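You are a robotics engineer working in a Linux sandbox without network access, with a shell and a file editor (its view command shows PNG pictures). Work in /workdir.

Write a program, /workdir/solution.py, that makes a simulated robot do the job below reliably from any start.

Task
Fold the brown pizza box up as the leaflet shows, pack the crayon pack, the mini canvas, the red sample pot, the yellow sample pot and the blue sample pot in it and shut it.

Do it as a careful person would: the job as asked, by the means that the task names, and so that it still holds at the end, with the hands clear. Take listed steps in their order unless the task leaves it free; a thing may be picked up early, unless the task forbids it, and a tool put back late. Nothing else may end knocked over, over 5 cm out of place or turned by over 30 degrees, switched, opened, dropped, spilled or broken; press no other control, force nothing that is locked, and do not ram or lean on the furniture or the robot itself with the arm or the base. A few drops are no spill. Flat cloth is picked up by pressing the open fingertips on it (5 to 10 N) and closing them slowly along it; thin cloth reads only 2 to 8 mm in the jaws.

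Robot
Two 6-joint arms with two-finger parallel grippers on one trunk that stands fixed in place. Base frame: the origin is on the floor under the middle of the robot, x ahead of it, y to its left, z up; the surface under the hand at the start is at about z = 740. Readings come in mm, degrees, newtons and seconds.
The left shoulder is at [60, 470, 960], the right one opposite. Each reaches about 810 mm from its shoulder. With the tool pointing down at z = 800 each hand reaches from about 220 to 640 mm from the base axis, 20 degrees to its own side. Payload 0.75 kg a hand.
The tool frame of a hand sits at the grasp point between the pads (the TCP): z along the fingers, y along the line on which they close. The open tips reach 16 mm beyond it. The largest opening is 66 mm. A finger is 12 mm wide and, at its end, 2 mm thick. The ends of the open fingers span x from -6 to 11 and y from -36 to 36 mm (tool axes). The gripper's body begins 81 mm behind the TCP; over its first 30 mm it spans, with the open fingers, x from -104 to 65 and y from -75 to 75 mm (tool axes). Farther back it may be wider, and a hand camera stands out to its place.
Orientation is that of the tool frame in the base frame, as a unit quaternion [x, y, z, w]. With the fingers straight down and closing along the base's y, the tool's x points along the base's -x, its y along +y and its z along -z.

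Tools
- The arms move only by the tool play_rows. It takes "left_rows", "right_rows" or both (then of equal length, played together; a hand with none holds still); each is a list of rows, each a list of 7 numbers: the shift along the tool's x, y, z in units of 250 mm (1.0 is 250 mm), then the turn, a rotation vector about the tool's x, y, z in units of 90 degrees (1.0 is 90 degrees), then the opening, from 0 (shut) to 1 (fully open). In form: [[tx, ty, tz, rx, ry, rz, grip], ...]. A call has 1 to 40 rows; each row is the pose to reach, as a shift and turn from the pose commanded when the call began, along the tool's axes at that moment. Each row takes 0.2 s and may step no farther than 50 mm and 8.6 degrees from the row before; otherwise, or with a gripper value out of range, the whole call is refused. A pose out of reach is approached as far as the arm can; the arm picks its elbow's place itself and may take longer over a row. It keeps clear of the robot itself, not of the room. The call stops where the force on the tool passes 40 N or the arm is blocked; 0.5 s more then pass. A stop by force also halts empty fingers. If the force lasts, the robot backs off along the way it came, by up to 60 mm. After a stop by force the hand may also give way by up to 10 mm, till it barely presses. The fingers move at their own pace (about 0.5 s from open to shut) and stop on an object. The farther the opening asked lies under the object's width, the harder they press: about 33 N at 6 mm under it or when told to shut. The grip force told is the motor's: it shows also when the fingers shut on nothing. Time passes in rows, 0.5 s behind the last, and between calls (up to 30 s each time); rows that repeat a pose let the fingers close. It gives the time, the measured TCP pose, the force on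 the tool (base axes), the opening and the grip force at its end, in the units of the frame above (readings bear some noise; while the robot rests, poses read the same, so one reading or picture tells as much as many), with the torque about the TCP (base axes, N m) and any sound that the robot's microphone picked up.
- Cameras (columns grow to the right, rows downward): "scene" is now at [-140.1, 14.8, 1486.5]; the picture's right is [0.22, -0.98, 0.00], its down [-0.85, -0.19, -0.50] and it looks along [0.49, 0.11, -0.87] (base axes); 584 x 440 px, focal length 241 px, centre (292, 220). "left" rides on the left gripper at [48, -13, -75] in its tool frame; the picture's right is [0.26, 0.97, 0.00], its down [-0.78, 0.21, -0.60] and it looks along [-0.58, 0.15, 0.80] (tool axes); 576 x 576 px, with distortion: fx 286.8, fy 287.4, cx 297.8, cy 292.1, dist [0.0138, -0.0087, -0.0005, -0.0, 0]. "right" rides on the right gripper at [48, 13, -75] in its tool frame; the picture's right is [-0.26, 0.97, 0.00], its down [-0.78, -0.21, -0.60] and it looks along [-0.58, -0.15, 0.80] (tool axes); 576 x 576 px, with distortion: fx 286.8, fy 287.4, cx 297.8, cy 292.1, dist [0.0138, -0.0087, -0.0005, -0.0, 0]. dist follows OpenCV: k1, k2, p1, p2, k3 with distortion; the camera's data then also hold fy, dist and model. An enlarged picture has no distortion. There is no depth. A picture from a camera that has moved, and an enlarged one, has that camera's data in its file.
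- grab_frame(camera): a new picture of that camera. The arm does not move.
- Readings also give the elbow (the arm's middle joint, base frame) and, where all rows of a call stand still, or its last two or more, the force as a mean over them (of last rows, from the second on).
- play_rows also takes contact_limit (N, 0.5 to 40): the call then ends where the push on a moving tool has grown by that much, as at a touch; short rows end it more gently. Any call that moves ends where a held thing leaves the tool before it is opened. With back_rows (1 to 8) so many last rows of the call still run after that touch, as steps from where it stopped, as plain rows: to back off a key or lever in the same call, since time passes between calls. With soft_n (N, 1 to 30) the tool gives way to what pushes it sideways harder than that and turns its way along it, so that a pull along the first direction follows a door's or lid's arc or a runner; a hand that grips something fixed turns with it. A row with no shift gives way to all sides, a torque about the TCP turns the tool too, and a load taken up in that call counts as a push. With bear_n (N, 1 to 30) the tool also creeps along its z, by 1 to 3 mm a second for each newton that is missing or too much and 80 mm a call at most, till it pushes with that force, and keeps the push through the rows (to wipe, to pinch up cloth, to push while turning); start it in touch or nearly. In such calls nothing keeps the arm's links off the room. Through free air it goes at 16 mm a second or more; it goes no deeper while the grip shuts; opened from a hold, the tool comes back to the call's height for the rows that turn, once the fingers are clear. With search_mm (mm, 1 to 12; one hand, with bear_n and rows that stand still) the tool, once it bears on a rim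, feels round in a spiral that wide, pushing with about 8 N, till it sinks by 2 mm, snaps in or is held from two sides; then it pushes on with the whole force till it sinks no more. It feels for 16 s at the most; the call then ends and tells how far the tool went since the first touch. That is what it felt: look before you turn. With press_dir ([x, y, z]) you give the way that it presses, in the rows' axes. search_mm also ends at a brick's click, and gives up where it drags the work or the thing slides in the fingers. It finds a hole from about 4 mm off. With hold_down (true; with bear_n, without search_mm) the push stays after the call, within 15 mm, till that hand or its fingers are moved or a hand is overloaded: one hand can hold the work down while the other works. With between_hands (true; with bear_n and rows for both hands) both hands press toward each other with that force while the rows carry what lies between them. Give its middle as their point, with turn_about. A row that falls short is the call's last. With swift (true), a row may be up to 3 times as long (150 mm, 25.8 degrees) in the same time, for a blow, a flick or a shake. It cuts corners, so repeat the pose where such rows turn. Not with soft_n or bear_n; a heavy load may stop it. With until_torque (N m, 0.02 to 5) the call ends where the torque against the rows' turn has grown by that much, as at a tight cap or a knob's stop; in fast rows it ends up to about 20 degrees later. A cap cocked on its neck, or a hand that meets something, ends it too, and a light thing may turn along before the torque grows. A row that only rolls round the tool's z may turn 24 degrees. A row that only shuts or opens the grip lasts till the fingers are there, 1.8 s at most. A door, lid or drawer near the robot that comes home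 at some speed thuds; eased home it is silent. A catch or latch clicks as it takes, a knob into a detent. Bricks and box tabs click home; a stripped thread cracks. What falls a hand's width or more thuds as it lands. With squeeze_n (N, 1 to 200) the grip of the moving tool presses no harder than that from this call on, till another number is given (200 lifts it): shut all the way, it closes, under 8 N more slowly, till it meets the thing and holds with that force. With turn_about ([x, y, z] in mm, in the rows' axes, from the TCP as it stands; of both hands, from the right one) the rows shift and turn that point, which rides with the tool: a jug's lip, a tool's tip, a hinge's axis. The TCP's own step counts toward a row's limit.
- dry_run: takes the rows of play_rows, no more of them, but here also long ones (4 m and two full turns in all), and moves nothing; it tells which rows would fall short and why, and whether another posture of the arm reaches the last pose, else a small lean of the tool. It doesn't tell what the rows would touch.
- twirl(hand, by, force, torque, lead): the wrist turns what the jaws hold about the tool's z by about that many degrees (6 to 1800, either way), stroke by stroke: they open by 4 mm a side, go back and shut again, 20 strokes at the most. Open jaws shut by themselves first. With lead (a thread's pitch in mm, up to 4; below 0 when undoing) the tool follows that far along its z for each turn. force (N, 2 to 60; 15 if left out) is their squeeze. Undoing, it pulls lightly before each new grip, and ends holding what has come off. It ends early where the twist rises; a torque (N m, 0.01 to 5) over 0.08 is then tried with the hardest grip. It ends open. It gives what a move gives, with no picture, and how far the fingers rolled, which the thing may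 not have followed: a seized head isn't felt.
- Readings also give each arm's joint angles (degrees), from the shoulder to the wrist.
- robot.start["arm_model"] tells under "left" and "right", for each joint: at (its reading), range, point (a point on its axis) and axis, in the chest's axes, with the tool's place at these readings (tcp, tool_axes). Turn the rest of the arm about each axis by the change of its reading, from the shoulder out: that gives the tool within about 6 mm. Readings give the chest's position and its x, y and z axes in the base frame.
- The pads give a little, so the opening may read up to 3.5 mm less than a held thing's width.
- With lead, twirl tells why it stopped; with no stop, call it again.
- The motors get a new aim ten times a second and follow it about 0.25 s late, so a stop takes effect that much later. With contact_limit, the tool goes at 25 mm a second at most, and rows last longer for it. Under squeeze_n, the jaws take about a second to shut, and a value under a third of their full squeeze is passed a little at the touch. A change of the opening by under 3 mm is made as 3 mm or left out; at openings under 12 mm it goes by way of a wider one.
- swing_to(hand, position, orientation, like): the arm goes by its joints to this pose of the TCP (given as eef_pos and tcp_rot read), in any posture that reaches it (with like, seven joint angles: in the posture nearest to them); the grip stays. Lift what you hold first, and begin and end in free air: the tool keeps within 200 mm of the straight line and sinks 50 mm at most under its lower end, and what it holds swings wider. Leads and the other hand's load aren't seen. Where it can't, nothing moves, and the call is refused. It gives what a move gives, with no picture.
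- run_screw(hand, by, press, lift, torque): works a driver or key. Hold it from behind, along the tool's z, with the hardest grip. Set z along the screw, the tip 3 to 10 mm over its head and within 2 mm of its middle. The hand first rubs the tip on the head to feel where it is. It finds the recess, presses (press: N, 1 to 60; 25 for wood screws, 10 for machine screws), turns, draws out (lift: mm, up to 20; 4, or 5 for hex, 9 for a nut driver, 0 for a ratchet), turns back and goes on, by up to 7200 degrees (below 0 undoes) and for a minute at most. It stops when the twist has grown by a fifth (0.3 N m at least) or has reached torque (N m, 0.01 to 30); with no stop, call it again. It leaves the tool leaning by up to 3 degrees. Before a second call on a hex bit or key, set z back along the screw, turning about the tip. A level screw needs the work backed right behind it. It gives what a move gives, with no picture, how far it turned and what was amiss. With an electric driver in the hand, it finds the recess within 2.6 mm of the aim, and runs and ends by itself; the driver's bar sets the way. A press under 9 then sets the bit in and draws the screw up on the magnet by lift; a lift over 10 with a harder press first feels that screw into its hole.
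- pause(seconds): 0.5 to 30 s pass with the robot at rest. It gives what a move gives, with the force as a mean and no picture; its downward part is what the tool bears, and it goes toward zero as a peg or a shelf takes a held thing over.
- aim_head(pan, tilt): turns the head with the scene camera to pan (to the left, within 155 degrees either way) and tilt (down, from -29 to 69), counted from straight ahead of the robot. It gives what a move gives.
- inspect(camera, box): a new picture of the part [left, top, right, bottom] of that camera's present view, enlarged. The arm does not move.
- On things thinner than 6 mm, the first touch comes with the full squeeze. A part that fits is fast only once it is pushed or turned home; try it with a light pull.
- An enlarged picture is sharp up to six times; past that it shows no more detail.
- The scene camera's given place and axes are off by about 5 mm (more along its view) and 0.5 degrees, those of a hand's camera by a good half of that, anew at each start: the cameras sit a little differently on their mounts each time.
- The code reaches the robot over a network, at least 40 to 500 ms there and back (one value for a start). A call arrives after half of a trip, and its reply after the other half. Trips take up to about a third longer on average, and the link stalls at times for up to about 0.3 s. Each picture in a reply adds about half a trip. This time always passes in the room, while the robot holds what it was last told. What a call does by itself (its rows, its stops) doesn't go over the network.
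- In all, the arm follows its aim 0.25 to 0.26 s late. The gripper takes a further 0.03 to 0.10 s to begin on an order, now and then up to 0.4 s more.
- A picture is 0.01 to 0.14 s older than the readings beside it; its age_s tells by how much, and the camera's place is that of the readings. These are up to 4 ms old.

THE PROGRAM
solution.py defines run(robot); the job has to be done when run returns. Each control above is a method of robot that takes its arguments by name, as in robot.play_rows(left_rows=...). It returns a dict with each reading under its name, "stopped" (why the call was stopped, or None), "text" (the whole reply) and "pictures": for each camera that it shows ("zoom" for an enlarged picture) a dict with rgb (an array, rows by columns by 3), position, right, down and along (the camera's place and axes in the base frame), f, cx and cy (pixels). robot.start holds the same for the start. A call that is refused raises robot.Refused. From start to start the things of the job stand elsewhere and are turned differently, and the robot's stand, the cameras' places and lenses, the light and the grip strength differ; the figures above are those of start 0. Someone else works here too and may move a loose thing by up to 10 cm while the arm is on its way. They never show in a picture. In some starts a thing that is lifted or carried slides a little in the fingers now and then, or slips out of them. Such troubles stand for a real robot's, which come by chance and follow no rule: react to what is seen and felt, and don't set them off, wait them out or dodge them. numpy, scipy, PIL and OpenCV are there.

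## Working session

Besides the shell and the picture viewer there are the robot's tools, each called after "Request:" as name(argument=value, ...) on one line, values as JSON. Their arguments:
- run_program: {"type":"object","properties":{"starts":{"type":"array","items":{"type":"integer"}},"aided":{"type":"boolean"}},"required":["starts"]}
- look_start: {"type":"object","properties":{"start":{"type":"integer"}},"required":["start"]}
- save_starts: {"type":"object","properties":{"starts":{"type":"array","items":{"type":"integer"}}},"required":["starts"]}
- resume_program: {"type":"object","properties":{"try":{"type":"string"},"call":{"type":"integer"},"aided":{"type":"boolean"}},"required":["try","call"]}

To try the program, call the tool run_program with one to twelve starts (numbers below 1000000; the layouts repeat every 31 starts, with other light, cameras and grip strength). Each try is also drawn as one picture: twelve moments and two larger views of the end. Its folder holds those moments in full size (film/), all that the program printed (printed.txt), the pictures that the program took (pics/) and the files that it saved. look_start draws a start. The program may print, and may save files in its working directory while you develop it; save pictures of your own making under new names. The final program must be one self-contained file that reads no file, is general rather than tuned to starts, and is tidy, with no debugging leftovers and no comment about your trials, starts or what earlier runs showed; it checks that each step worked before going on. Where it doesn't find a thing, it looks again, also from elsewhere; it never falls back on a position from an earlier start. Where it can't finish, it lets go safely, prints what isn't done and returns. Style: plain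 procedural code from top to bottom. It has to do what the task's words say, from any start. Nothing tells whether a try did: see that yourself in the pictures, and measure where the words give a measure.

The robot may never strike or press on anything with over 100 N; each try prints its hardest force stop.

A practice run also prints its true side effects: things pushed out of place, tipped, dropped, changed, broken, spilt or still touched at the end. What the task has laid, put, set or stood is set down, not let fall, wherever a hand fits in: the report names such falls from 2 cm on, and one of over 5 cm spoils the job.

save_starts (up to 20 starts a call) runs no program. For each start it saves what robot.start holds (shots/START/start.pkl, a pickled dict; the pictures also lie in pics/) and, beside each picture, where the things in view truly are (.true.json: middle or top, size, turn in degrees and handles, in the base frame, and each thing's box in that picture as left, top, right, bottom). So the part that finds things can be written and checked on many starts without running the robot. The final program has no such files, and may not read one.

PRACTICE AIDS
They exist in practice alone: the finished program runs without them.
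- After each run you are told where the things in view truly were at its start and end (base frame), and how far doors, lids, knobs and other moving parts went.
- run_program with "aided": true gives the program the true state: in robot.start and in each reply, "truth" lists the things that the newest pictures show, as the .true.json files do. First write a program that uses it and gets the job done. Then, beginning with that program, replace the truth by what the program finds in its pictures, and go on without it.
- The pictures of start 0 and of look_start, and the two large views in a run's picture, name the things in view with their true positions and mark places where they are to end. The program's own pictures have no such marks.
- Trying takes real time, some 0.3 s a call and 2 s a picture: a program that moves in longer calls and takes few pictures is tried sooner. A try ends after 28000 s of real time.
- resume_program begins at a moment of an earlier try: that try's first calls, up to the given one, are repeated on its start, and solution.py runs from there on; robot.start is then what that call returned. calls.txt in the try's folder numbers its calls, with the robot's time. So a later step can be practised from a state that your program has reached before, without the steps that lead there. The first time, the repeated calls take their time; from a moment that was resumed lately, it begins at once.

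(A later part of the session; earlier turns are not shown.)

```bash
    return behind(along * sin(angle) - 3 * cos(angle), 53 + along * cos(angle) + 3 * sin(angle))


def backstop_way():
    return [tip((0, v, z), leaning(V, 45) @ frame(-UP, U), 0, 66) for v, z in ((-140, 90), (-115, 35), (-100, 35))]


def cage(slope, along, under, forward_push=0., down=0.):
    """One fingertip lies on the lid, which is open by the slope; the other is along it and under it, at the flap."""
    ahead, below = vec(0, -cos(slope), sin(slope)), vec(0, -sin(slope), -cos(slope))
    upper, lower = 147 * ahead - below, along * ahead + under * below
    R = frame(np.cross(upper - lower, U), upper - lower)
    return tip(BACK_CREASE + 53 * UP + lower, R, -1, min(66, norm(upper - lower)), (0, forward_push, -down))


def tuck_way():
    return [cage(*mark) for mark in ((22, 192, 27), (21, 177, 28, 2), (16, 177, 28, 2), (12, 178, 27, 2, 1), (8, 179, 20, 1, 2),
                                     (7, 200, 15, 0, 2), (3, 208, 2, 0, 2), (-1.5, 210, -6, 0, 4))]


def raise_back():
    """Stand the back wall up with the lid on it; it then sinks back halfway."""
    park('left')
    lift_off('right')
    travel('right', *front_grip_way()[0])
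    check_unmoved()
    for point in front_grip_way()[1:]:
        move('right', point, squeeze_n=200)
    observe()
    if angle_of('back') < 15:
        travel('left', *wing_grip(0, 50, 80))
        move('left', wing_grip(0, 50))
        move('left', wing_grip(0, 0), squeeze_n=200)
        move('left', *[wing_grip(a, 0) for a in range(10, 71, 10)])
        call('pause', seconds=1)
        move('left', *[wing_grip(a, 0) for a in (60, 50, 40, 30, 24)])
        move('left', wing_grip(24, 50))
        move('left', wing_grip(24, 50, 70))
        observe('back')
    if angle_of('back') > 9:
        travel('left', *behind(-300, 170))
        move('left', behind(-300, 20), behind(-205, 20), *[under_lid(a) for a in (20, 30, 50, 70, 86)])
        call('pause', seconds=1)
        move('left', *[under_lid(a) for a in (70, 55, 38, 24)], behind(-300, 60), behind(-310, 170), step=12)
    park('right')
    observe('back', 'lid')
    return angle_of('back') > 25


def shut_lid():
    """The left hand brings the lid down against the right; the right takes it over and tucks the flap in."""
    park('left')
    lift_off('right')
    observe('back', 'lid')
    travel('right', *backstop_way()[0])
    move('right', *backstop_way()[1:])
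    travel('left', *behind(-300, 170))
    move('left', behind(-300, 50), under_lid(18), *[under_lid(a) for a in (30, 45, 55, 70, 86)], on_lid(15, 150))
    for angle, along in ((30, 140), (40, 125), (50, 110), (60, 95), (67, 85)):
        move('left', on_lid(angle, along), step=8)
    S['box'].update(back=90., lid=65.)
    move('right', *backstop_way()[1::-1], raised(backstop_way()[0], 60))
    observe('lid', 'flap')
    travel('right', *raised(cage(23, 214, 27), 60))
    move('right', raised(cage(23, 214, 27), 30), cage(23, 208, 27), step=8)
    move('left', behind(40, 110), behind(-20, 80), behind(-15, 38), behind(-2, 38), step=10)
    observe('lid')
    for point in tuck_way():
        move('right', point, step=5)
        st('right', 'tuck')
    move('right', raised(pose('right'), 15), step=5)
    move('right', raised(pose('right'), 80))
    move('left', behind(-30, 38), behind(-50, 120))
    S['box'].update(back=90., lid=90., flap=88.)
    observe('lid', hand='right')
    return angle_of('lid') > 86
E
cat > src/h_carry.py <<'E'


# ---------------------------------------------------------------- handling the things

SPOTS = {'crayon pack': (-27, -36), 'mini canvas': (-34, 38),
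         'red sample pot': (52, -42), 'yellow sample pot': (54, 8), 'blue sample pot': (30, 50)}
TILTS = (0, 12, 24, 34, 44)
ALL_ROUND = np.arange(0, 360, 15)


def grasp_pose(place, R, height=0., gap=None):
    """The pose whose pads are about a thing at this place, or so much higher."""
    return vec(place[0], place[1], TABLE + 10 + height) - R @ vec(3, 0, 11), R, gap


def room_at(hand, place, R, height, gap, tree):
    """How clear the hand is there and above it; below zero where it cannot go."""
    least = 15.
    for rise in (0, 25, 65):
        p = grasp_pose(place, R, height + rise)[0]
        q = inverse(hand, p, R)
        if reach_left(hand, p, R) < 0 or joint_room(q) < 8 or q[4] < 10:
            return -1.
        points = arm_points(hand, q, gap)
        least = min(least, clearance(points, tree, 15), off_deck(points).min() - 5, points[2 * len(FINGER_SKIN):, 2].min() - TABLE)
    return least


def best_axes(hand, place, yaws, tilt, height, gap, tree, least=5.):
    """The tool axes with this tilt that have the most room at a place, or None."""
    best = -np.inf, None
    for yaw in yaws:
        R = rz(yaw) @ frame(-UP, U) @ ry(-tilt)
        room = room_at(hand, place, R, height, gap, tree)
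        if room >= least:
            merit = room - 0.03 * abs(inverse(hand, *grasp_pose(place, R, height)[:2])[5])
            best = max(best, (merit, R), key=lambda pair: pair[0])
    return best[1]


def grasp_axes(hand, name, place, tilt, play_room, tree, least=5.):
    yaws = ALL_ROUND if is_round(name) else (place[2], place[2] + 180)
    return best_axes(hand, place, yaws, tilt, 0, THINGS[name]['size'][0] + play_room, tree, least)


def plan_carry(name, places):
    """The hand, its axes for taking and for setting down, and the first of the places that it can serve."""
    for hand in HANDS[::-1]:
        tree = obstacles(hand, name)
        takes = [(tilt, grasp_axes(hand, name, S['things'][name], tilt, 13, tree)) for tilt in TILTS]
        takes = [(tilt, take) for tilt, take in takes if take is not None]
        for place in places(hand)[:40] if takes else ():
            for tilt, take in takes:
                put = grasp_axes(hand, name, place, tilt, 8, tree, 3)
                if put is not None:
                    return hand, take, put, place


def outline_of(name, place):
    points = thing_points(name, place)
    return points[points[:, 2] < TABLE + 1]


def gap_to_others(name, place):
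    points = outline_of(name, place)
    return min([distance_to(other, at, points).min() for other, at in S['things'].items() if other != name] + [99.])


def is_packed(name):
    return name in S['things'] and 'inner' in S['box'] and abs(in_box(outline_of(name, S['things'][name]))[:, :2]).max() < 82


def refresh_things():
    """Bring the places of the things on the table up to date, as far as the scene camera shows them."""
    seek([name for name in THINGS if name not in S['things']])
    names = [name for name in THINGS if not is_packed(name)]
    if names:
        view = enlarge([vec(*S['things'][name][:2], TABLE) for name in names], 130)
        for name in names:
            others = [pair for pair in S['things'].items() if pair[0] != name]
            for within in (20, 130):
                place = spot(view, name, S['things'][name], within, 0, others)
                if place is not None:
                    S['things'][name] = place
                    break


def look_again(hand, name):
    """Look at a thing from the hand over it. Gives how far it is from where it was thought to be."""
    before = S['things'][name]
    view, others = grab(hand), [pair for pair in S['things'].items() if pair[0] != name]
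    for within in (20, 130):
        place = spot(view, name, before, within, CARD * is_packed(name), others)
        if place is not None:
            S['things'][name] = place
            break
    else:
        seek([name])
        return 99.
    turned = 0 if is_round(name) else wrap(2 * (place[2] - before[2])) / 2
    S['things'][name][2] = before[2] + turned
    return max(norm(place[:2] - before[:2]), abs(turned))


def set_down(hand, name, place, R, floor):
    width = THINGS[name]['size'][0]
    move(hand, grasp_pose(place, R, floor + 15), step=12)
    move(hand, grasp_pose(place, R, floor - 0.5), step=5)
    st(hand, 'put')
    S['load'], S['things'][name] = None, vec(*place)
    move(hand, grasp_pose(place, R, floor - 0.5, width + 8))
    move(hand, grasp_pose(place, R, 25), step=10, rest=False)
    move(hand, grasp_pose(place, R, 65))


def carry(name, places, floor=0., over=25.):
    """Take a thing and set it down at the first of the places that can be served. Gives False if none can."""
    width = THINGS[name]['size'][0]
    for hand in HANDS:
        lift_off(hand)
    for _ in range(4):
        plan = plan_carry(name, places)
        if plan is None:
            return False
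        hand, take, put, place = plan
        before = S['things'][name]
        park(HANDS[hand == 'left'])
        travel(hand, *grasp_pose(before, take, 65 if is_packed(name) else 45, 66))
        if look_again(hand, name) < 8:
            break
    else:
        raise Hitch('the %s is not where it is looked for' % name)
    here = S['things'][name]
    take = rz(here[2] - before[2]) @ take
    move(hand, grasp_pose(here, take, 25, width + 13))
    move(hand, grasp_pose(here, take, 0, width + 13), step=6)
    height = pose(hand)[0][2] - grasp_pose(here, take)[0][2]
    if height < 5:
        move(hand, grasp_pose(here, take, 0, 0), squeeze_n=12)
    log('take', name, hand, 'height', height, 'width', opening(hand), 'tilt', np.degrees(np.arccos(-take[2, 2])), 'to', place)
    if abs(opening(hand) - width) > 5:
        del S['things'][name]
        raise Hitch('the %s is not in the fingers' % name)
    p, R = pose(hand)
    rise = 65 if is_packed(name) else 25
    S['load'] = (thing_points(name, S['things'].pop(name)) - p) @ R
    try:
        move(hand, grasp_pose(here, take, rise), step=10)
        travel(hand, *grasp_pose(place, put, over))
    except Hitch:
        if abs(opening(hand) - width) < 5:
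            travel(hand, *grasp_pose(here, take, rise))
            set_down(hand, name, here, take, height)
        raise
    if abs(opening(hand) - width) > 5:
        raise Hitch('the %s has slipped from the fingers' % name)
    set_down(hand, name, place, put, floor + height)
    look_again(hand, name)
    return True


def on_table(points, margin):
    near, right = S['table']
    return (points[:, 0].min() > near + margin and points[:, 1].min() > right + margin and off_leaflet(points).min() > margin
            and points[:, 0].max() < S['leaflet'][0] + LEAFLET['size'][0] - margin)


def free_places(name, hand, blocked):
    """Free places on the table, handiest first, each with the thing's length toward the hand's shoulder."""
    grid = block(np.arange(260, 700, 15), np.arange(S['table'][1] + 35, 650, 15), (TABLE,))
    far = norm((grid - shoulder(hand))[:, :2], axis=1)
    cost = norm(grid[:, :2] - S['things'][name][:2], axis=1) + 3 * np.maximum(far - 540, 0)
    found = []
    for i in np.argsort(cost):
        if 250 < far[i] < 665 and not blocked(grid[i:i + 1]):
            place = vec(*grid[i, :2], heading(grid[i] - shoulder(hand)) - 90)
            points = outline_of(name, place)
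            if on_table(points, 18) and gap_to_others(name, place) > 25 and not blocked(points):
                found.append(place)
                if len(found) == 40:
                    break
    return found


def slide(name, blocked):
    """Press on a thing that cannot be gripped where it is, and draw it to where it can."""
    here, top = S['things'][name], THINGS[name]['size'][2] - 5
    shifts = block(np.arange(-150, 151, 15), np.arange(-150, 151, 15), (0,))
    for hand in HANDS[::-1]:
        tree = obstacles(hand, name)
        axes = [R for R in (best_axes(hand, here, ALL_ROUND, tilt, top, 0, tree, 8) for tilt in TILTS) if R is not None]
        for shift in sorted(shifts, key=norm)[1:] if axes else ():
            goal, beyond = here + shift, here + shift + 15 * unit(shift)
            if (on_table(outline_of(name, beyond), 3) and room_at(hand, beyond, axes[0], top, 0, tree) > 5
                    and all(clearance(thing_points(name, here + t * (beyond - here)), tree) > 5 for t in np.linspace(0.15, 1, 6))
                    and all(any(grasp_axes(hand, name, at, tilt, 13, tree) is not None for tilt in TILTS[:4]) for at in (goal, beyond))):
                park(HANDS[hand == 'left'])
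                travel(hand, *grasp_pose(here, axes[0], top + 35, 66))
                if look_again(hand, name) < 8:
                    here, push = S['things'][name], -6 * UP
                    move(hand, grasp_pose(here, axes[0], top + 10, 0), grasp_pose(here, axes[0], top - 1, 0) + (push,), step=6, squeeze_n=200)
                    move(hand, grasp_pose(beyond, axes[0], top - 1, 0) + (push + 2 * unit(shift),), step=6)
                    S['things'][name] = beyond
                    move(hand, grasp_pose(beyond, axes[0], top + 5), grasp_pose(beyond, axes[0], top + 35, 66), step=10)
                    look_again(hand, name)
                return True
    return False


def move_aside(name, blocked):
    return carry(name, lambda hand: free_places(name, hand, blocked)) or slide(name, blocked)


def places_in_box(name):
    """Free places on the box's floor, the thing's own spot first."""
    spots = block(np.arange(-60, 61, 6), np.arange(-60, 61, 6), (0,))
    spots = [vec(*SPOTS[name], 0)] + sorted(spots, key=lambda at: norm(at[:2] - SPOTS[name]))[:25 if not is_round(name) else None]
    places = [vec(*at_box(at)[:2], S['box']['yaw'] + 90) for at in spots]
    return [place for place in places if abs(in_box(outline_of(name, place))[:, :2]).max() < 75 and gap_to_others(name, place) > 5]
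E
cat > src/i_plan.py <<'E'


# ---------------------------------------------------------------- where the box should lie for each step

STEPS = ('far side', 'near side', *EARS, 'tongue', 'front', 'roll', 'far wing', 'near wing', 'flap', 'back', 'pack', 'lid')
BLANK_ZONES = ((-165, 165, -162, 385), (-112, 98, -213, -150), (-35, 35, -245, -200))
TRAY_ZONES = ((-108, 108, -125, 120), (-155, 155, 120, 390))
PLACES = block(np.arange(280, 501, 5), np.arange(-80, 201, 5), np.arange(-16, 17, 4))


def zones_of(step):
    return BLANK_ZONES if STEPS.index(step) <= STEPS.index('roll') else TRAY_ZONES


def box_place():
    return vec(*[S['box'][k] for k in POSE])


def ways_of(step):
    """The poses of each hand that bound the reach and the room that a step takes."""
    def pinned(name):
        return {PINS[name][0]: pin_way(name)}
    if step in FOLDS:
        out = -FOLDS[step][3] - 3.5
        return dict(pinned(FOLDS[step][0]), left=[fold_tip(step, *mark) for mark in ((out, 70, 6), (out, -1, 6), (35, 12), (-30, 110))])
    if step in EARS:
        return dict(pinned(EAR_PIN[EARS[step][1]]), **{HANDS[EARS[step][1] < 0]: ear_way(step)})
    if step == 'tongue':
        return dict(pinned('front of the base'), right=tongue_way())
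    if step in ('front', 'roll'):
        return dict(pinned('base from the back'), right=wall_way() if step == 'front' else roll_way() + ridge_way())
    if step == 'back':
        return dict(right=front_grip_way(), left=[wing_grip(0, 50, 80), wing_grip(0, 50), wing_grip(70, 0), behind(-300, 20)])
    if step == 'pack':
        return dict(right=[tip((*SPOTS[name], 70), leaning(V + U * 0.7, 16 * is_round(name)) @ frame(-UP, V), 0, 50) for name in SPOTS])
    return dict(right=backstop_way() + [raised(cage(23, 214, 27), 60)] + tuck_way(), left=[behind(-300, 50), under_lid(86), on_lid(67, 85)])


def demands_of(step):
    """The wrists, the hands' points and the points that need the table under them, in the box's frame."""
    ways = ways_of(step)
    wrists = {hand: in_box(np.array([p - HAND * R[:, 2] for p, R, *_ in way])) for hand, way in ways.items()}
    points = in_box(np.concatenate([hand_points(*point[:3]) for way in ways.values() for point in way]))
    bearing = [points[points[:, 2] < 3], block((-60, 60), (-92 if step in ('roll', 'back', 'lid') else -45, 60), (0,))]
    card = in_box(np.concatenate(card_shapes(dict(zip(POSE, box_place()), **{name: 90. for name in STEPS[:STEPS.index(step)] if name in FOLDS}))))
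    return wrists, points, np.concatenate(bearing), card


def margins(step, places):
    """How much a step has to spare, in reach and in room, with the box at each of these places."""
    wrists, points, bearing, card = demands_of(step)
    facing, result = rz(S['leaflet'][2])[:, 0], np.zeros(len(places))
    for yaw in np.unique(places[:, 2]):
        Q, at = rz(yaw), places[places[:, 2] == yaw] * [1, 1, 0] + TABLE * UP
        spare = [REACH - norm(at[:, None] + wrist @ Q.T - shoulder(hand), axis=2).max(1) for hand, wrist in wrists.items()]
        solid = np.r_[points, card] @ Q.T
        solid = solid[solid[:, 2] < LEAFLET['size'][2]]
        spare.append((vec(*S['leaflet'][:2], TABLE) - at) @ facing - (solid @ facing - LEAFLET['lean'] * solid[:, 2]).max() - 5)
        spare.append(at[:, 0] + (points[points[:, 2] < DECK[1] - TABLE + 10] @ Q[0]).min() - DECK[0])
        spare += [at[:, k] + (bearing @ Q[k]).min() - S['table'][k] - 4 for k in (0, 1)]
        result[places[:, 2] == yaw] = np.min(spare, 0)
    return result


def in_zones(points, places, zones):
    """For each of the box's places, whether any of the points lies in its zones."""
    x, y = points[:, 0] - places[:, :1], points[:, 1] - places[:, 1:2]
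    c, s = cos(places[:, 2:]), sin(places[:, 2:])
    u, v = c * x + s * y, c * y - s * x
    return np.any([(u > u0) & (u < u1) & (v > v0) & (v < v1) for u0, u1, v0, v1 in zones], (0, 2))


def plan_places(step):
    """The box's place for this step and for each later one, with as few moves as may be."""
    places = np.r_[[box_place()], PLACES]
    steps, to_go = STEPS[STEPS.index(step):], [np.zeros(len(places))]
    for later in steps[::-1]:
        spare = margins(later, places)
        cost = np.where(spare < 0, 4 - spare, 0) + 0.02 * np.clip(12 - spare, 0, 12) ** 2 / 4 + 0.0005 * (places[:, 2] + 6) ** 2
        cost[0] = (4 - spare[0]) * (spare[0] < 0)
        if later in ('tongue', 'flap'):
            cost += sum(0.7 * in_zones(outline_of(name, at)[::6], places, zones_of(later)) for name, at in S['things'].items())
        to_go.insert(0, cost + np.minimum(to_go[0], to_go[0].min() + 2))
    chosen, at = [], 0
    for costs in to_go[:-1]:
        at = at if costs[at] <= costs.min() + 2 else costs.argmin()
        chosen.append(places[at])
    log('plan', step, box_place(), *[(s, p, round(margins(s, p[None])[0])) for s, p, o in zip(steps, chosen, [box_place()] + chosen) if (p != o).any()],
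        'least', round(min(margins(s, p[None])[0] for s, p in zip(steps, chosen))))
    return list(zip(steps, chosen))


def in_the_way_of(plan):
    """A test of whether points lie where the box is or will be, or where the fingers will work on it."""
    swept, before = {BLANK_ZONES: [], TRAY_ZONES: []}, box_place()
    for step, place in plan:
        swept[zones_of(step)] += list(np.linspace(before, place, 12 if (place != before).any() else 1))
        before = place
    swept = {zones: np.unique(places, axis=0) for zones, places in swept.items() if places}
    return lambda points: any(in_zones(points, places, zones).any() for zones, places in swept.items())


def clear_away(blocked):
    """Move the things that are in the way aside."""
    for _ in range(12):
        names = [name for name in THINGS if not is_packed(name) and blocked(outline_of(name, S['things'][name]))]
        if not names:
            return
        others = sorted(set(THINGS) - set(names), key=lambda name: norm(S['things'][name][:2] - S['things'][names[0]][:2]))
        if not any(move_aside(name, lambda points: blocked(spread(points, 10))) for name in names + others[:1]):
            break
    raise Hitch('things stay in the way of the box')


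def spread(points, by):
    return (points[::1 + len(points) // 30, None] + block((-by, by), (-by, by), (0,))).reshape(-1, 3)


def drag(goal):
    """Slide the box to a place under the fingertips of both hands, or of the one that reaches it."""
    start = box_place()
    if angle_of('back') > 9:
        spots = dict(right=(-20,), left=())
    else:
        spots = dict(right=(-15,) if angle_of('front') > 3 else (-60, -175), left=(230, 170))

    def on_card(v, place):
        return rz(place[2]) @ vec(0, v, 0) + [place[0], place[1], TABLE]
    holds, nothing = {}, cKDTree([[0, 0, 0]])
    for hand in HANDS:
        park(hand)
    for hand in HANDS[::-1]:
        tree = obstacles(hand)
        for v, tilt in [(v, tilt) for v in spots[hand] for tilt in TILTS[:4]]:
            yaws = [yaw for yaw in ALL_ROUND if room_at(hand, on_card(v, goal), rz(yaw) @ frame(-UP, U) @ ry(-tilt), -4, 0, nothing) > 8]
            R = best_axes(hand, on_card(v, start), yaws, tilt, -4, 0, tree, 10)
            if R is not None:
                holds[hand] = v, R
                travel(hand, *grasp_pose(on_card(v, start), R, 65, 0))
                break
    if not holds:
        raise Hitch('neither hand can slide the box')
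    check_unmoved()
    start = box_place()
    if len(holds) == 1:
        goal = vec(*goal[:2], start[2])
    count = int(max(norm(on_card(v, goal) - on_card(v, start)) for v, R in holds.values()) / 7) + 2
    path = np.linspace(start, goal, count)
    for place in path[1:]:
        place[0] -= max(0, 5 - off_leaflet(np.concatenate(card_shapes(dict(S['box'], **dict(zip(POSE, place)))))).min())
    play({hand: trace(hand, [grasp_pose(on_card(v, start), R, z, 0) + (-f * UP,) for z, f in ((8, 0), (-5, 0), (-5, 11))], 8)
          for hand, (v, R) in holds.items()}, squeeze_n=200)
    play({hand: trace(hand, [grasp_pose(on_card(v, b), R, -5, 0) + (3.5 * unit(on_card(v, b) - on_card(v, a) + 1e-6) - 11 * UP,)
                             for a, b in zip(path, path[1:])]) for hand, (v, R) in holds.items()})
    play({hand: trace(hand, [raised(pose(hand) + (0,), z) for z in (2, 70)], 12) for hand in holds})
    packed = {name: in_box(vec(*S['things'][name][:2], TABLE)) for name in THINGS if is_packed(name)}
    S['box'].update(zip(POSE, path[-1]))
    observe()
    log('dragged', list(holds), start, goal, box_place())
    for name, at in packed.items():
        S['things'][name] = vec(*at_box(at)[:2], S['things'][name][2] + S['box']['yaw'] - start[2])


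def make_room(step):
    """Have the box where the step can be done, with nothing in the way."""
    for _ in range(3):
        refresh_things()
        plan = plan_places(step)
        clear_away(in_the_way_of(plan))
        if (plan[0][1] == box_place()).all():
            return
        drag(plan[0][1])
E
cat > src/j_main.py <<'E'


# ---------------------------------------------------------------- the job

def pack_one():
    """Pack the next thing that can be packed, or else bring one to hand. Gives whether all are in."""
    observe()
    refresh_things()
    names = [name for name in THINGS if not is_packed(name)]
    if names and not any(carry(name, lambda hand: places_in_box(name), CARD, 66) for name in names):
        blocked = in_the_way_of([('pack', box_place())])
        if not any(move_aside(name, lambda points: blocked(spread(points, 10))) for name in names):
            raise Hitch('the %s cannot be gripped' % names[0])
    return all(is_packed(name) for name in THINGS)


def let_go():
    S['load'] = None
    for hand in HANDS:
        try:
            lift_off(hand)
        except Hitch:
            pass


def insist(step, what, action, *args, tries=5):
    """Do a step till its action reports that it is done."""
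    for _ in range(tries):
        try:
            make_room(step)
            log('STEP', step)
            if action(*args):
                return
        except Hitch as hitch:
            log('HITCH', step, hitch)
            let_go()
            observe()
    raise GiveUp(what)


def get_ready():
    for hand in HANDS:
        S['aim'][hand] = inverse(hand, *PARK[hand])
        settle(hand)
    for attempt in range(3):
        try:
            return calibrate()
        except Hitch as hitch:
            log('HITCH', hitch)
            for hand in HANDS:
                park(hand)
    raise GiveUp('the cameras do not agree on where the box lies')


def run(robot):
    begin(robot)
    hook('', robot.start)
    try:
        get_ready()
        for name in ('far side', 'near side'):
            insist(name, 'the %s does not stand' % name, fold, name)
        for name in EARS:
            insist(name, 'the %s is not folded in' % name, fold_ear, name)
        insist('tongue', 'the front wall does not come up', lift_tongue)
        insist('front', 'the front wall does not stand', raise_front)
        insist('roll', 'the front wall is not locked', roll_front)
        for name in ('far wing', 'near wing', 'flap'):
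            insist(name, 'the lid\'s %s does not stand' % name, fold, name)
        insist('back', 'the back wall does not come up', raise_back)
        insist('pack', 'not all things are packed', pack_one, tries=16)
        insist('lid', 'the lid does not stay shut', shut_lid)
        for hand in HANDS:
            park(hand)
        observe('lid')
        log('DONE')
    except (GiveUp, Hitch) as trouble:
        log('GAVE UP', trouble)
        let_go()
        print('Not done:', trouble)
E
cat > src/dbg.py <<'E'


import pickle, builtins, time
np.set_printoptions(precision=1, suppress=True, linewidth=250)
_LOG = []
def _f(x):
    if isinstance(x, dict): return '{' + ' '.join(f'{k}={_f(v)}' for k, v in x.items()) + '}'
    if isinstance(x, (tuple, list)): return '(' + ' '.join(str(_f(v)) for v in x) + ')'
    if isinstance(x, float): return round(float(x), 2 if abs(x) < 2 else 1)
    if isinstance(x, np.ndarray): return '[' + ' '.join(f'{v:.1f}' for v in x.ravel()) + ']'
    return x
def log(*a):
    if not _LOG: _LOG.append(open('log.txt', 'a'))
    builtins.print(f"#{S.get('calls',0)} {S['now']['time_s']:.0f}s", *[_f(x) for x in a], file=_LOG[0], flush=True)
TRUE = {'front': 'front wall', 'top': 'wall top', 'inner': 'inner wall', 'back': 'back wall', 'lid': 'lid', 'flap': 'lid flap'}
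for _e, _t in (('near', 'left'), ('far', 'right')):
    TRUE.update({_e + ' side': _t + ' side', _e + ' front ear': _t + ' front ear', _e + ' back ear': _t + ' back ear', _e + ' wing': _t + ' lid wing'})
def hook(name, r):
    S['calls'] = S.get('calls', 0) + 1
    if r.get('truth'):
        S['truth'] = {t['name'].replace('brown pizza box', 'box'): t for t in r['truth']}
        S.setdefault('all', {}).update(S['truth'])
    if r.get('stopped'): log('  STOP', r['stopped'][:110])
    for l in r.get('text', '').split('\n'):
        if any(w in l for w in ('sound', 'heard', 'out of reach', 'click', 'thud', 'kept', 'short')): log('  >>', l[:200])
    for c, pic in (r.get('pictures') or {}).items():
        if name:
            pic = dict(pic, rgb=cv2.imencode('.jpg', np.asarray(pic['rgb'], np.uint8), [1, 96])[1])
            pickle.dump(dict(pic=pic, r={k: v for k, v in S['now'].items() if k not in ('pictures', 'truth')}, truth=S.get('truth'), all=S.get('all'),
                             S={k: v for k, v in S.items() if k not in ('robot', 'now', 'whole', 'truth', 'all')}), open(f"v{S['calls']:04d}_{c}.pkl", 'wb'))
def st(h, tag=''):
    p, R = pose(h); a, A = aim(h); r = S['now']
    log(' ', tag, h[0], 'err', p - a, 'tipz', p[2] + 16 * R[2, 2] - TABLE, 'F', np.array(r[h + '_ft_force']), 'g', r[h + '_grip_width'])
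def note(before, box, loose, share, stray):
    T = S.get('all', {}); b = T.get('box'); true = lambda n: T.get('box ' + TRUE[n], {}).get('now')
    log('  see', vec(box['x'], box['y'], box['yaw']), 'share', share, 'stray' * bool(stray), b and vec(box['x'] - b['centre'][0], box['y'] - b['centre'][1], box['yaw'] - b['yaw']),
        {n: (float(box.get(n, 0)), true(n)) for n in TRUE if n in loose or true(n) is not None and abs(true(n) - box.get(n, 0)) > 5})
E
cat > build.sh <<'E'
#!/bin/bash
# build.sh [main] : development build with logging
cd /workdir; ./mk.sh src/a_base.py src/b_move.py src/c_see.py src/d_things.py src/e_clear.py src/f_look.py src/g_fold.py src/h_carry.py src/i_plan.py src/j_main.py src/dbg.py "$@"
E
chmod +x build.sh
python3 - <<'E'
for f in ('c_see','d_things'):
    p=f'/workdir/src/{f}.py'; s=open(p).read()
    if not s.startswith('\n'): open(p,'w').write('\n\n'+s)
p='/workdir/src/f_look.py'; s=open(p).read()
s=s.replace("""    for name in names:
        S['things'].pop(name, None)
""","""    if not names:
        return
    for name in names:
        S['things'].pop(name, None)
""")
open(p,'w').write(s)
E
./build.sh; time python3 -c "import solution"; python3 -m pyflakes solution.py 2>/dev/null | head
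```

```text
real	0m2.074s
user	0m1.954s
sys	0m0.158s
```

```bash
cd /workdir; wc -l src/*; cat build.sh; cat src/a_base.py src/b_move.py
```

```text
  155 src/a_base.py
  143 src/b_move.py
  408 src/c_see.py
  105 src/d_things.py
   37 src/dbg.py
  139 src/e_clear.py
  165 src/f_look.py
  366 src/g_fold.py
  219 src/h_carry.py
  172 src/i_plan.py
   79 src/j_main.py
 1988 total
#!/bin/bash
# build.sh [main] : development build with logging
cd /workdir; ./mk.sh src/a_base.py src/b_move.py src/c_see.py src/d_things.py src/e_clear.py src/f_look.py src/g_fold.py src/h_carry.py src/i_plan.py src/j_main.py src/dbg.py "$@"
"""Fold the pizza box up as its leaflet shows, pack the five things in it and shut it.

Lengths are in mm, angles in degrees, forces in N. In the box's frame u runs across the box, away from the
robot, v runs from the front wall to the lid, and z counts from the table.
"""
import re

import cv2
import numpy as np
from numpy.linalg import norm
from scipy.spatial import ConvexHull, cKDTree
from scipy.spatial.transform import Rotation

HANDS = ('left', 'right')
SIDE = {'left': -1, 'right': 1}
TABLE = 740.0
U, V, UP = np.eye(3)
DOWN = np.diag([-1., 1., -1.])
S = {}


class Hitch(Exception):
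    """A try at a step went wrong; the step may be tried again."""


class GiveUp(Exception):
    """The job cannot be finished."""


# ---------------------------------------------------------------- geometry

def vec(*a):
    return np.array(a, float)


def sin(a):
    return np.sin(np.radians(a))


def cos(a):
    return np.cos(np.radians(a))


def unit(v):
    v = np.asarray(v, float)
    return v / norm(v)


def turn(rotvec):
    """Rotation matrix of a rotation vector given in degrees."""
    return cv2.Rodrigues(np.radians(np.asarray(rotvec, float)))[0]


def turn_of(R):
    return np.degrees(Rotation.from_matrix(R).as_rotvec())


def rx(a):
    c, s = cos(a), sin(a)
    return np.array([[1, 0, 0], [0, c, -s], [0, s, c]])


def ry(a):
    c, s = cos(a), sin(a)
    return np.array([[c, 0, s], [0, 1, 0], [-s, 0, c]])


def rz(a):
    c, s = cos(a), sin(a)
    return np.array([[c, -s, 0], [s, c, 0], [0, 0, 1]])


def heading(v):
    return np.degrees(np.arctan2(v[1], v[0]))


def wrap(a):
    return (a + 180) % 360 - 180


def frame(z, y):
    """Tool axes with the fingers along z, closing as nearly as possible along y."""
    z = unit(z)
    x = unit(np.cross(y, z))
    return np.c_[x, np.cross(z, x), z]


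# ---------------------------------------------------------------- arm model

LIMITS = np.array([[-175, 175], [-104, 70], [2, 178], [-175, 175], [-105, 126], [-175, 175]], float)
FLANGE = np.array([[0, 0, 1], [0, 1, 0], [-1, 0, 0.]])
STIFFNESS = vec(2.6, 3.5, 5.5, 1.3, 2.4, 1.0)
UPPER_ARM, FOREARM, HAND = vec(60, 0, 300), 300., 200.
REACH = 594.


def shoulder(hand):
    return vec(60, -470 * SIDE[hand], 960)


def chain(hand, q):
    """A point and the axis of each joint, and the TCP's place and axes."""
    s, sh = SIDE[hand], shoulder(hand)
    R1 = rz(s * q[0])
    R2 = R1 @ ry(q[1])
    R3 = R2 @ ry(q[2] - 90)
    R4 = R3 @ rx(s * q[3])
    R5 = R4 @ ry(q[4])
    R6 = R5 @ rx(s * q[5])
    elbow = sh + R2 @ UPPER_ARM
    wrist = elbow + R3[:, 0] * FOREARM
    axes = np.array([s * UP, R1[:, 1], R1[:, 1], s * R3[:, 0], R4[:, 1], s * R5[:, 0]])
    return np.array([sh, sh, elbow, wrist, wrist, wrist]), axes, wrist + HAND * R6[:, 0], R6 @ FLANGE


def forward(hand, q):
    return chain(hand, q)[2:]


def inverse(hand, p, R, flip=False):
    """Joint angles (elbow up) for a TCP pose, or None beyond the arm's length."""
    s = SIDE[hand]
    d = p - HAND * R[:, 2] - shoulder(hand)
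    r, a = np.hypot(d[0], d[1]), norm(UPPER_ARM)
    far = np.hypot(r, d[2])
    c = (a * a + far * far - FOREARM ** 2) / (2 * a * far)
    if abs(c) > 1:
        return None
    rise = np.arctan2(d[2], r) + np.arccos(c)
    q1 = np.degrees(np.arctan2(UPPER_ARM[2], UPPER_ARM[0]) - rise)
    pitch = -np.degrees(np.arctan2(d[2] - a * np.sin(rise), r - a * np.cos(rise)))
    M = (rz(heading(d)) @ ry(pitch)).T @ R @ FLANGE.T
    f = -1 if flip else 1
    return vec(s * heading(d), q1, pitch - q1 + 90,
               s * np.degrees(np.arctan2(f * M[1, 0], -f * M[2, 0])),
               f * np.degrees(np.arccos(np.clip(M[0, 0], -1, 1))),
               s * np.degrees(np.arctan2(f * M[0, 1], f * M[0, 2])))


def joint_room(q):
    return -99. if q is None else min((q - LIMITS[:, 0]).min(), (LIMITS[:, 1] - q).min())


def reach_left(hand, p, R):
    """How much farther the wrist could be from the shoulder at this pose."""
    return REACH - norm(p - HAND * R[:, 2] - shoulder(hand))


def friction_band(hand, q):
    """Middle and half width of the lead that the command needs over each joint to move it."""
    points, axes, p, R = chain(hand, q)
    lever = -np.cross(p - 120 * R[:, 2] - points, UP)
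    lever = (lever * axes).sum(1) / 300
    middle = vec(0, -0.13 - 0.90 * lever[1], -0.2 * lever[2], -2.4 * lever[3], -0.07 - 1.2 * lever[4], 0)
    return middle, vec(0.18, 0.62 + 0.34 * abs(lever[1]), 0.42, 0.2, 0.27, 0.2)


# ---------------------------------------------------------------- motion

def call(name, **args):
    reply = getattr(S['robot'], name)(**args)
    if 'left_eef_pos' in reply:
        S['now'] = reply
    S['heard'] += str(reply.get('heard') or '')
    hook(name, reply)
    return reply


def read_pose(hand):
    now = S['now']
    return np.array(now[hand + '_eef_pos'], float), Rotation.from_quat(now[hand + '_tcp_rot']).as_matrix()


def read_joints(hand):
    told = np.delete(np.array(S['now'][hand + '_joint angles'], float), 2)
    finer = inverse(hand, *read_pose(hand), told[4] < 0)
    return finer if finer is not None and abs(finer - told).max() < 0.5 else told


def joints(hand):
    """The joint angles as they are believed truly to be."""
    return read_joints(hand) + S['offset'][hand]


def pose(hand):
    return forward(hand, joints(hand))


def aim(hand):
    return forward(hand, S['aim'][hand])


def opening(hand):
    return S['now'][hand + '_grip_width']


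def begin(robot):
    S.update(robot=robot, now=robot.start, heard='', things={}, leaflet=None, load=None, pinned={},
             offset={h: np.zeros(6) for h in HANDS}, mount={c: np.zeros(6) for c in HANDS + ('scene',)})
    S.update(aim={h: joints(h) for h in HANDS}, lean={h: np.zeros(6) for h in HANDS},
             push={h: np.zeros(3) for h in HANDS}, command={h: read_pose(h) for h in HANDS},
             grip={h: min(66., opening(h)) for h in HANDS})


def command_for(hand, q, lean, push):
    """The pose to command so that the joints stand at q while the fingertips exert the push."""
    middle, half = friction_band(hand, q)
    points, axes, p, R = chain(hand, q)
    torque = (np.cross(p + 16 * R[:, 2] - points, push) * axes).sum(1) / 1000
    return forward(hand, q - S['offset'][hand] + middle + half * lean + torque / STIFFNESS)


def trace(hand, way, step=15.):
    """Joint angles, openings and pushes along straight lines through (place, axes, opening, push) points."""
    q, grip, push = S['aim'][hand], S['grip'][hand], S['push'][hand]
    p0, R0 = forward(hand, q)
    track = []
    for point in way:
        p, R, g, f = [old if new is None else new
                      for old, new in zip((p0, R0, grip, np.zeros(3)), tuple(point) + (None,) * 3)]
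        swing = turn_of(R0.T @ R)
        n = max(1, int(np.ceil(max(norm(p - p0) / step, norm(swing) / min(5.5, step / 2.5), norm(f - push) / 6) - 1e-6)))
        for t in np.arange(1, n + 1) / n:
            new = inverse(hand, p0 + t * (p - p0), R0 @ turn(t * swing), q[4] < 0)
            if joint_room(new) < 0 or abs(new - q).max() > 40:
                raise Hitch('the %s arm cannot follow its way' % hand)
            q = new
            track.append((q, grip + t * (g - grip), push + t * (f - push)))
        p0, R0, grip, push = p, R, g, f
    return track


def commands(hand, track, length, rest):
    """Poses to command along a joint track, each joint led by its friction."""
    q, lean = S['aim'][hand], S['lean'][hand]
    track = track + [track[-1]] * (length - len(track) + (2 if rest else 0))
    result = []
    for i, (new, grip, push) in enumerate(track):
        lean = np.clip(lean + (new - q) / 0.12, -1, 1) * (i < length + 1)
        q = new
        result.append(command_for(hand, q, lean, push) + (grip, q, lean, push))
    return result


def rows_to(hand, poses):
    p0, R0 = S['command'][hand]
    return [np.r_[R0.T @ (p - p0) / 250, turn_of(R0.T @ R) / 90, np.clip(g / 66, 0, 1)].tolist() for p, R, g, *_ in poses]


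def settle(hand):
    """Command the hand's aim as an absolute pose."""
    q = S['aim'][hand]
    place, axes = command_for(hand, q, S['lean'][hand], S['push'][hand])
    try:
        call('swing_to', hand=hand, position=place.tolist(), orientation=Rotation.from_matrix(axes).as_quat().tolist(),
             like=np.insert(q - S['offset'][hand], 2, 0).tolist())
        S['command'][hand] = place, axes
    except S['robot'].Refused as refusal:
        log('  REFUSED', str(refusal)[:200])
        stay(hand)
        S['command'][hand] = read_pose(hand)


def stay(hand):
    S['aim'][hand], S['lean'][hand], S['push'][hand] = joints(hand), np.zeros(6), np.zeros(3)


def play(tracks, rest=True, **options):
    """Play joint tracks, one for each hand named."""
    length = max(len(t) for t in tracks.values())
    todo = {h: commands(h, t, length, rest) for h, t in tracks.items()}
    while any(todo.values()):
        count = min(40, *map(len, todo.values()))
        try:
            reply = call('play_rows', **{h + '_rows': rows_to(h, todo[h][:count]) for h in todo}, **options)
        except S['robot'].Refused as refusal:
            for h in todo:
                settle(h)
            raise Hitch(str(refusal))
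        why = reply['stopped'] or ('out of reach' if 'out of reach' in reply['text'] else '')
        row = re.search(r'row (\d+)', why)
        done = min(count, max(1, int(row.group(1)))) if row else count
        for h in todo:
            p, R, S['grip'][h], S['aim'][h], S['lean'][h], S['push'][h] = todo[h][done - 1]
            S['command'][h] = p, R
            todo[h] = todo[h][done:]
        if why:
            harmless = 'held thing' in why and S['load'] is None
            for h in HANDS:
                if h in todo and not harmless:
                    stay(h)
                settle(h)
            if not harmless:
                raise Hitch(why)


def move(hand, *way, step=15., **options):
    play({hand: trace(hand, way, step)}, **options)
```

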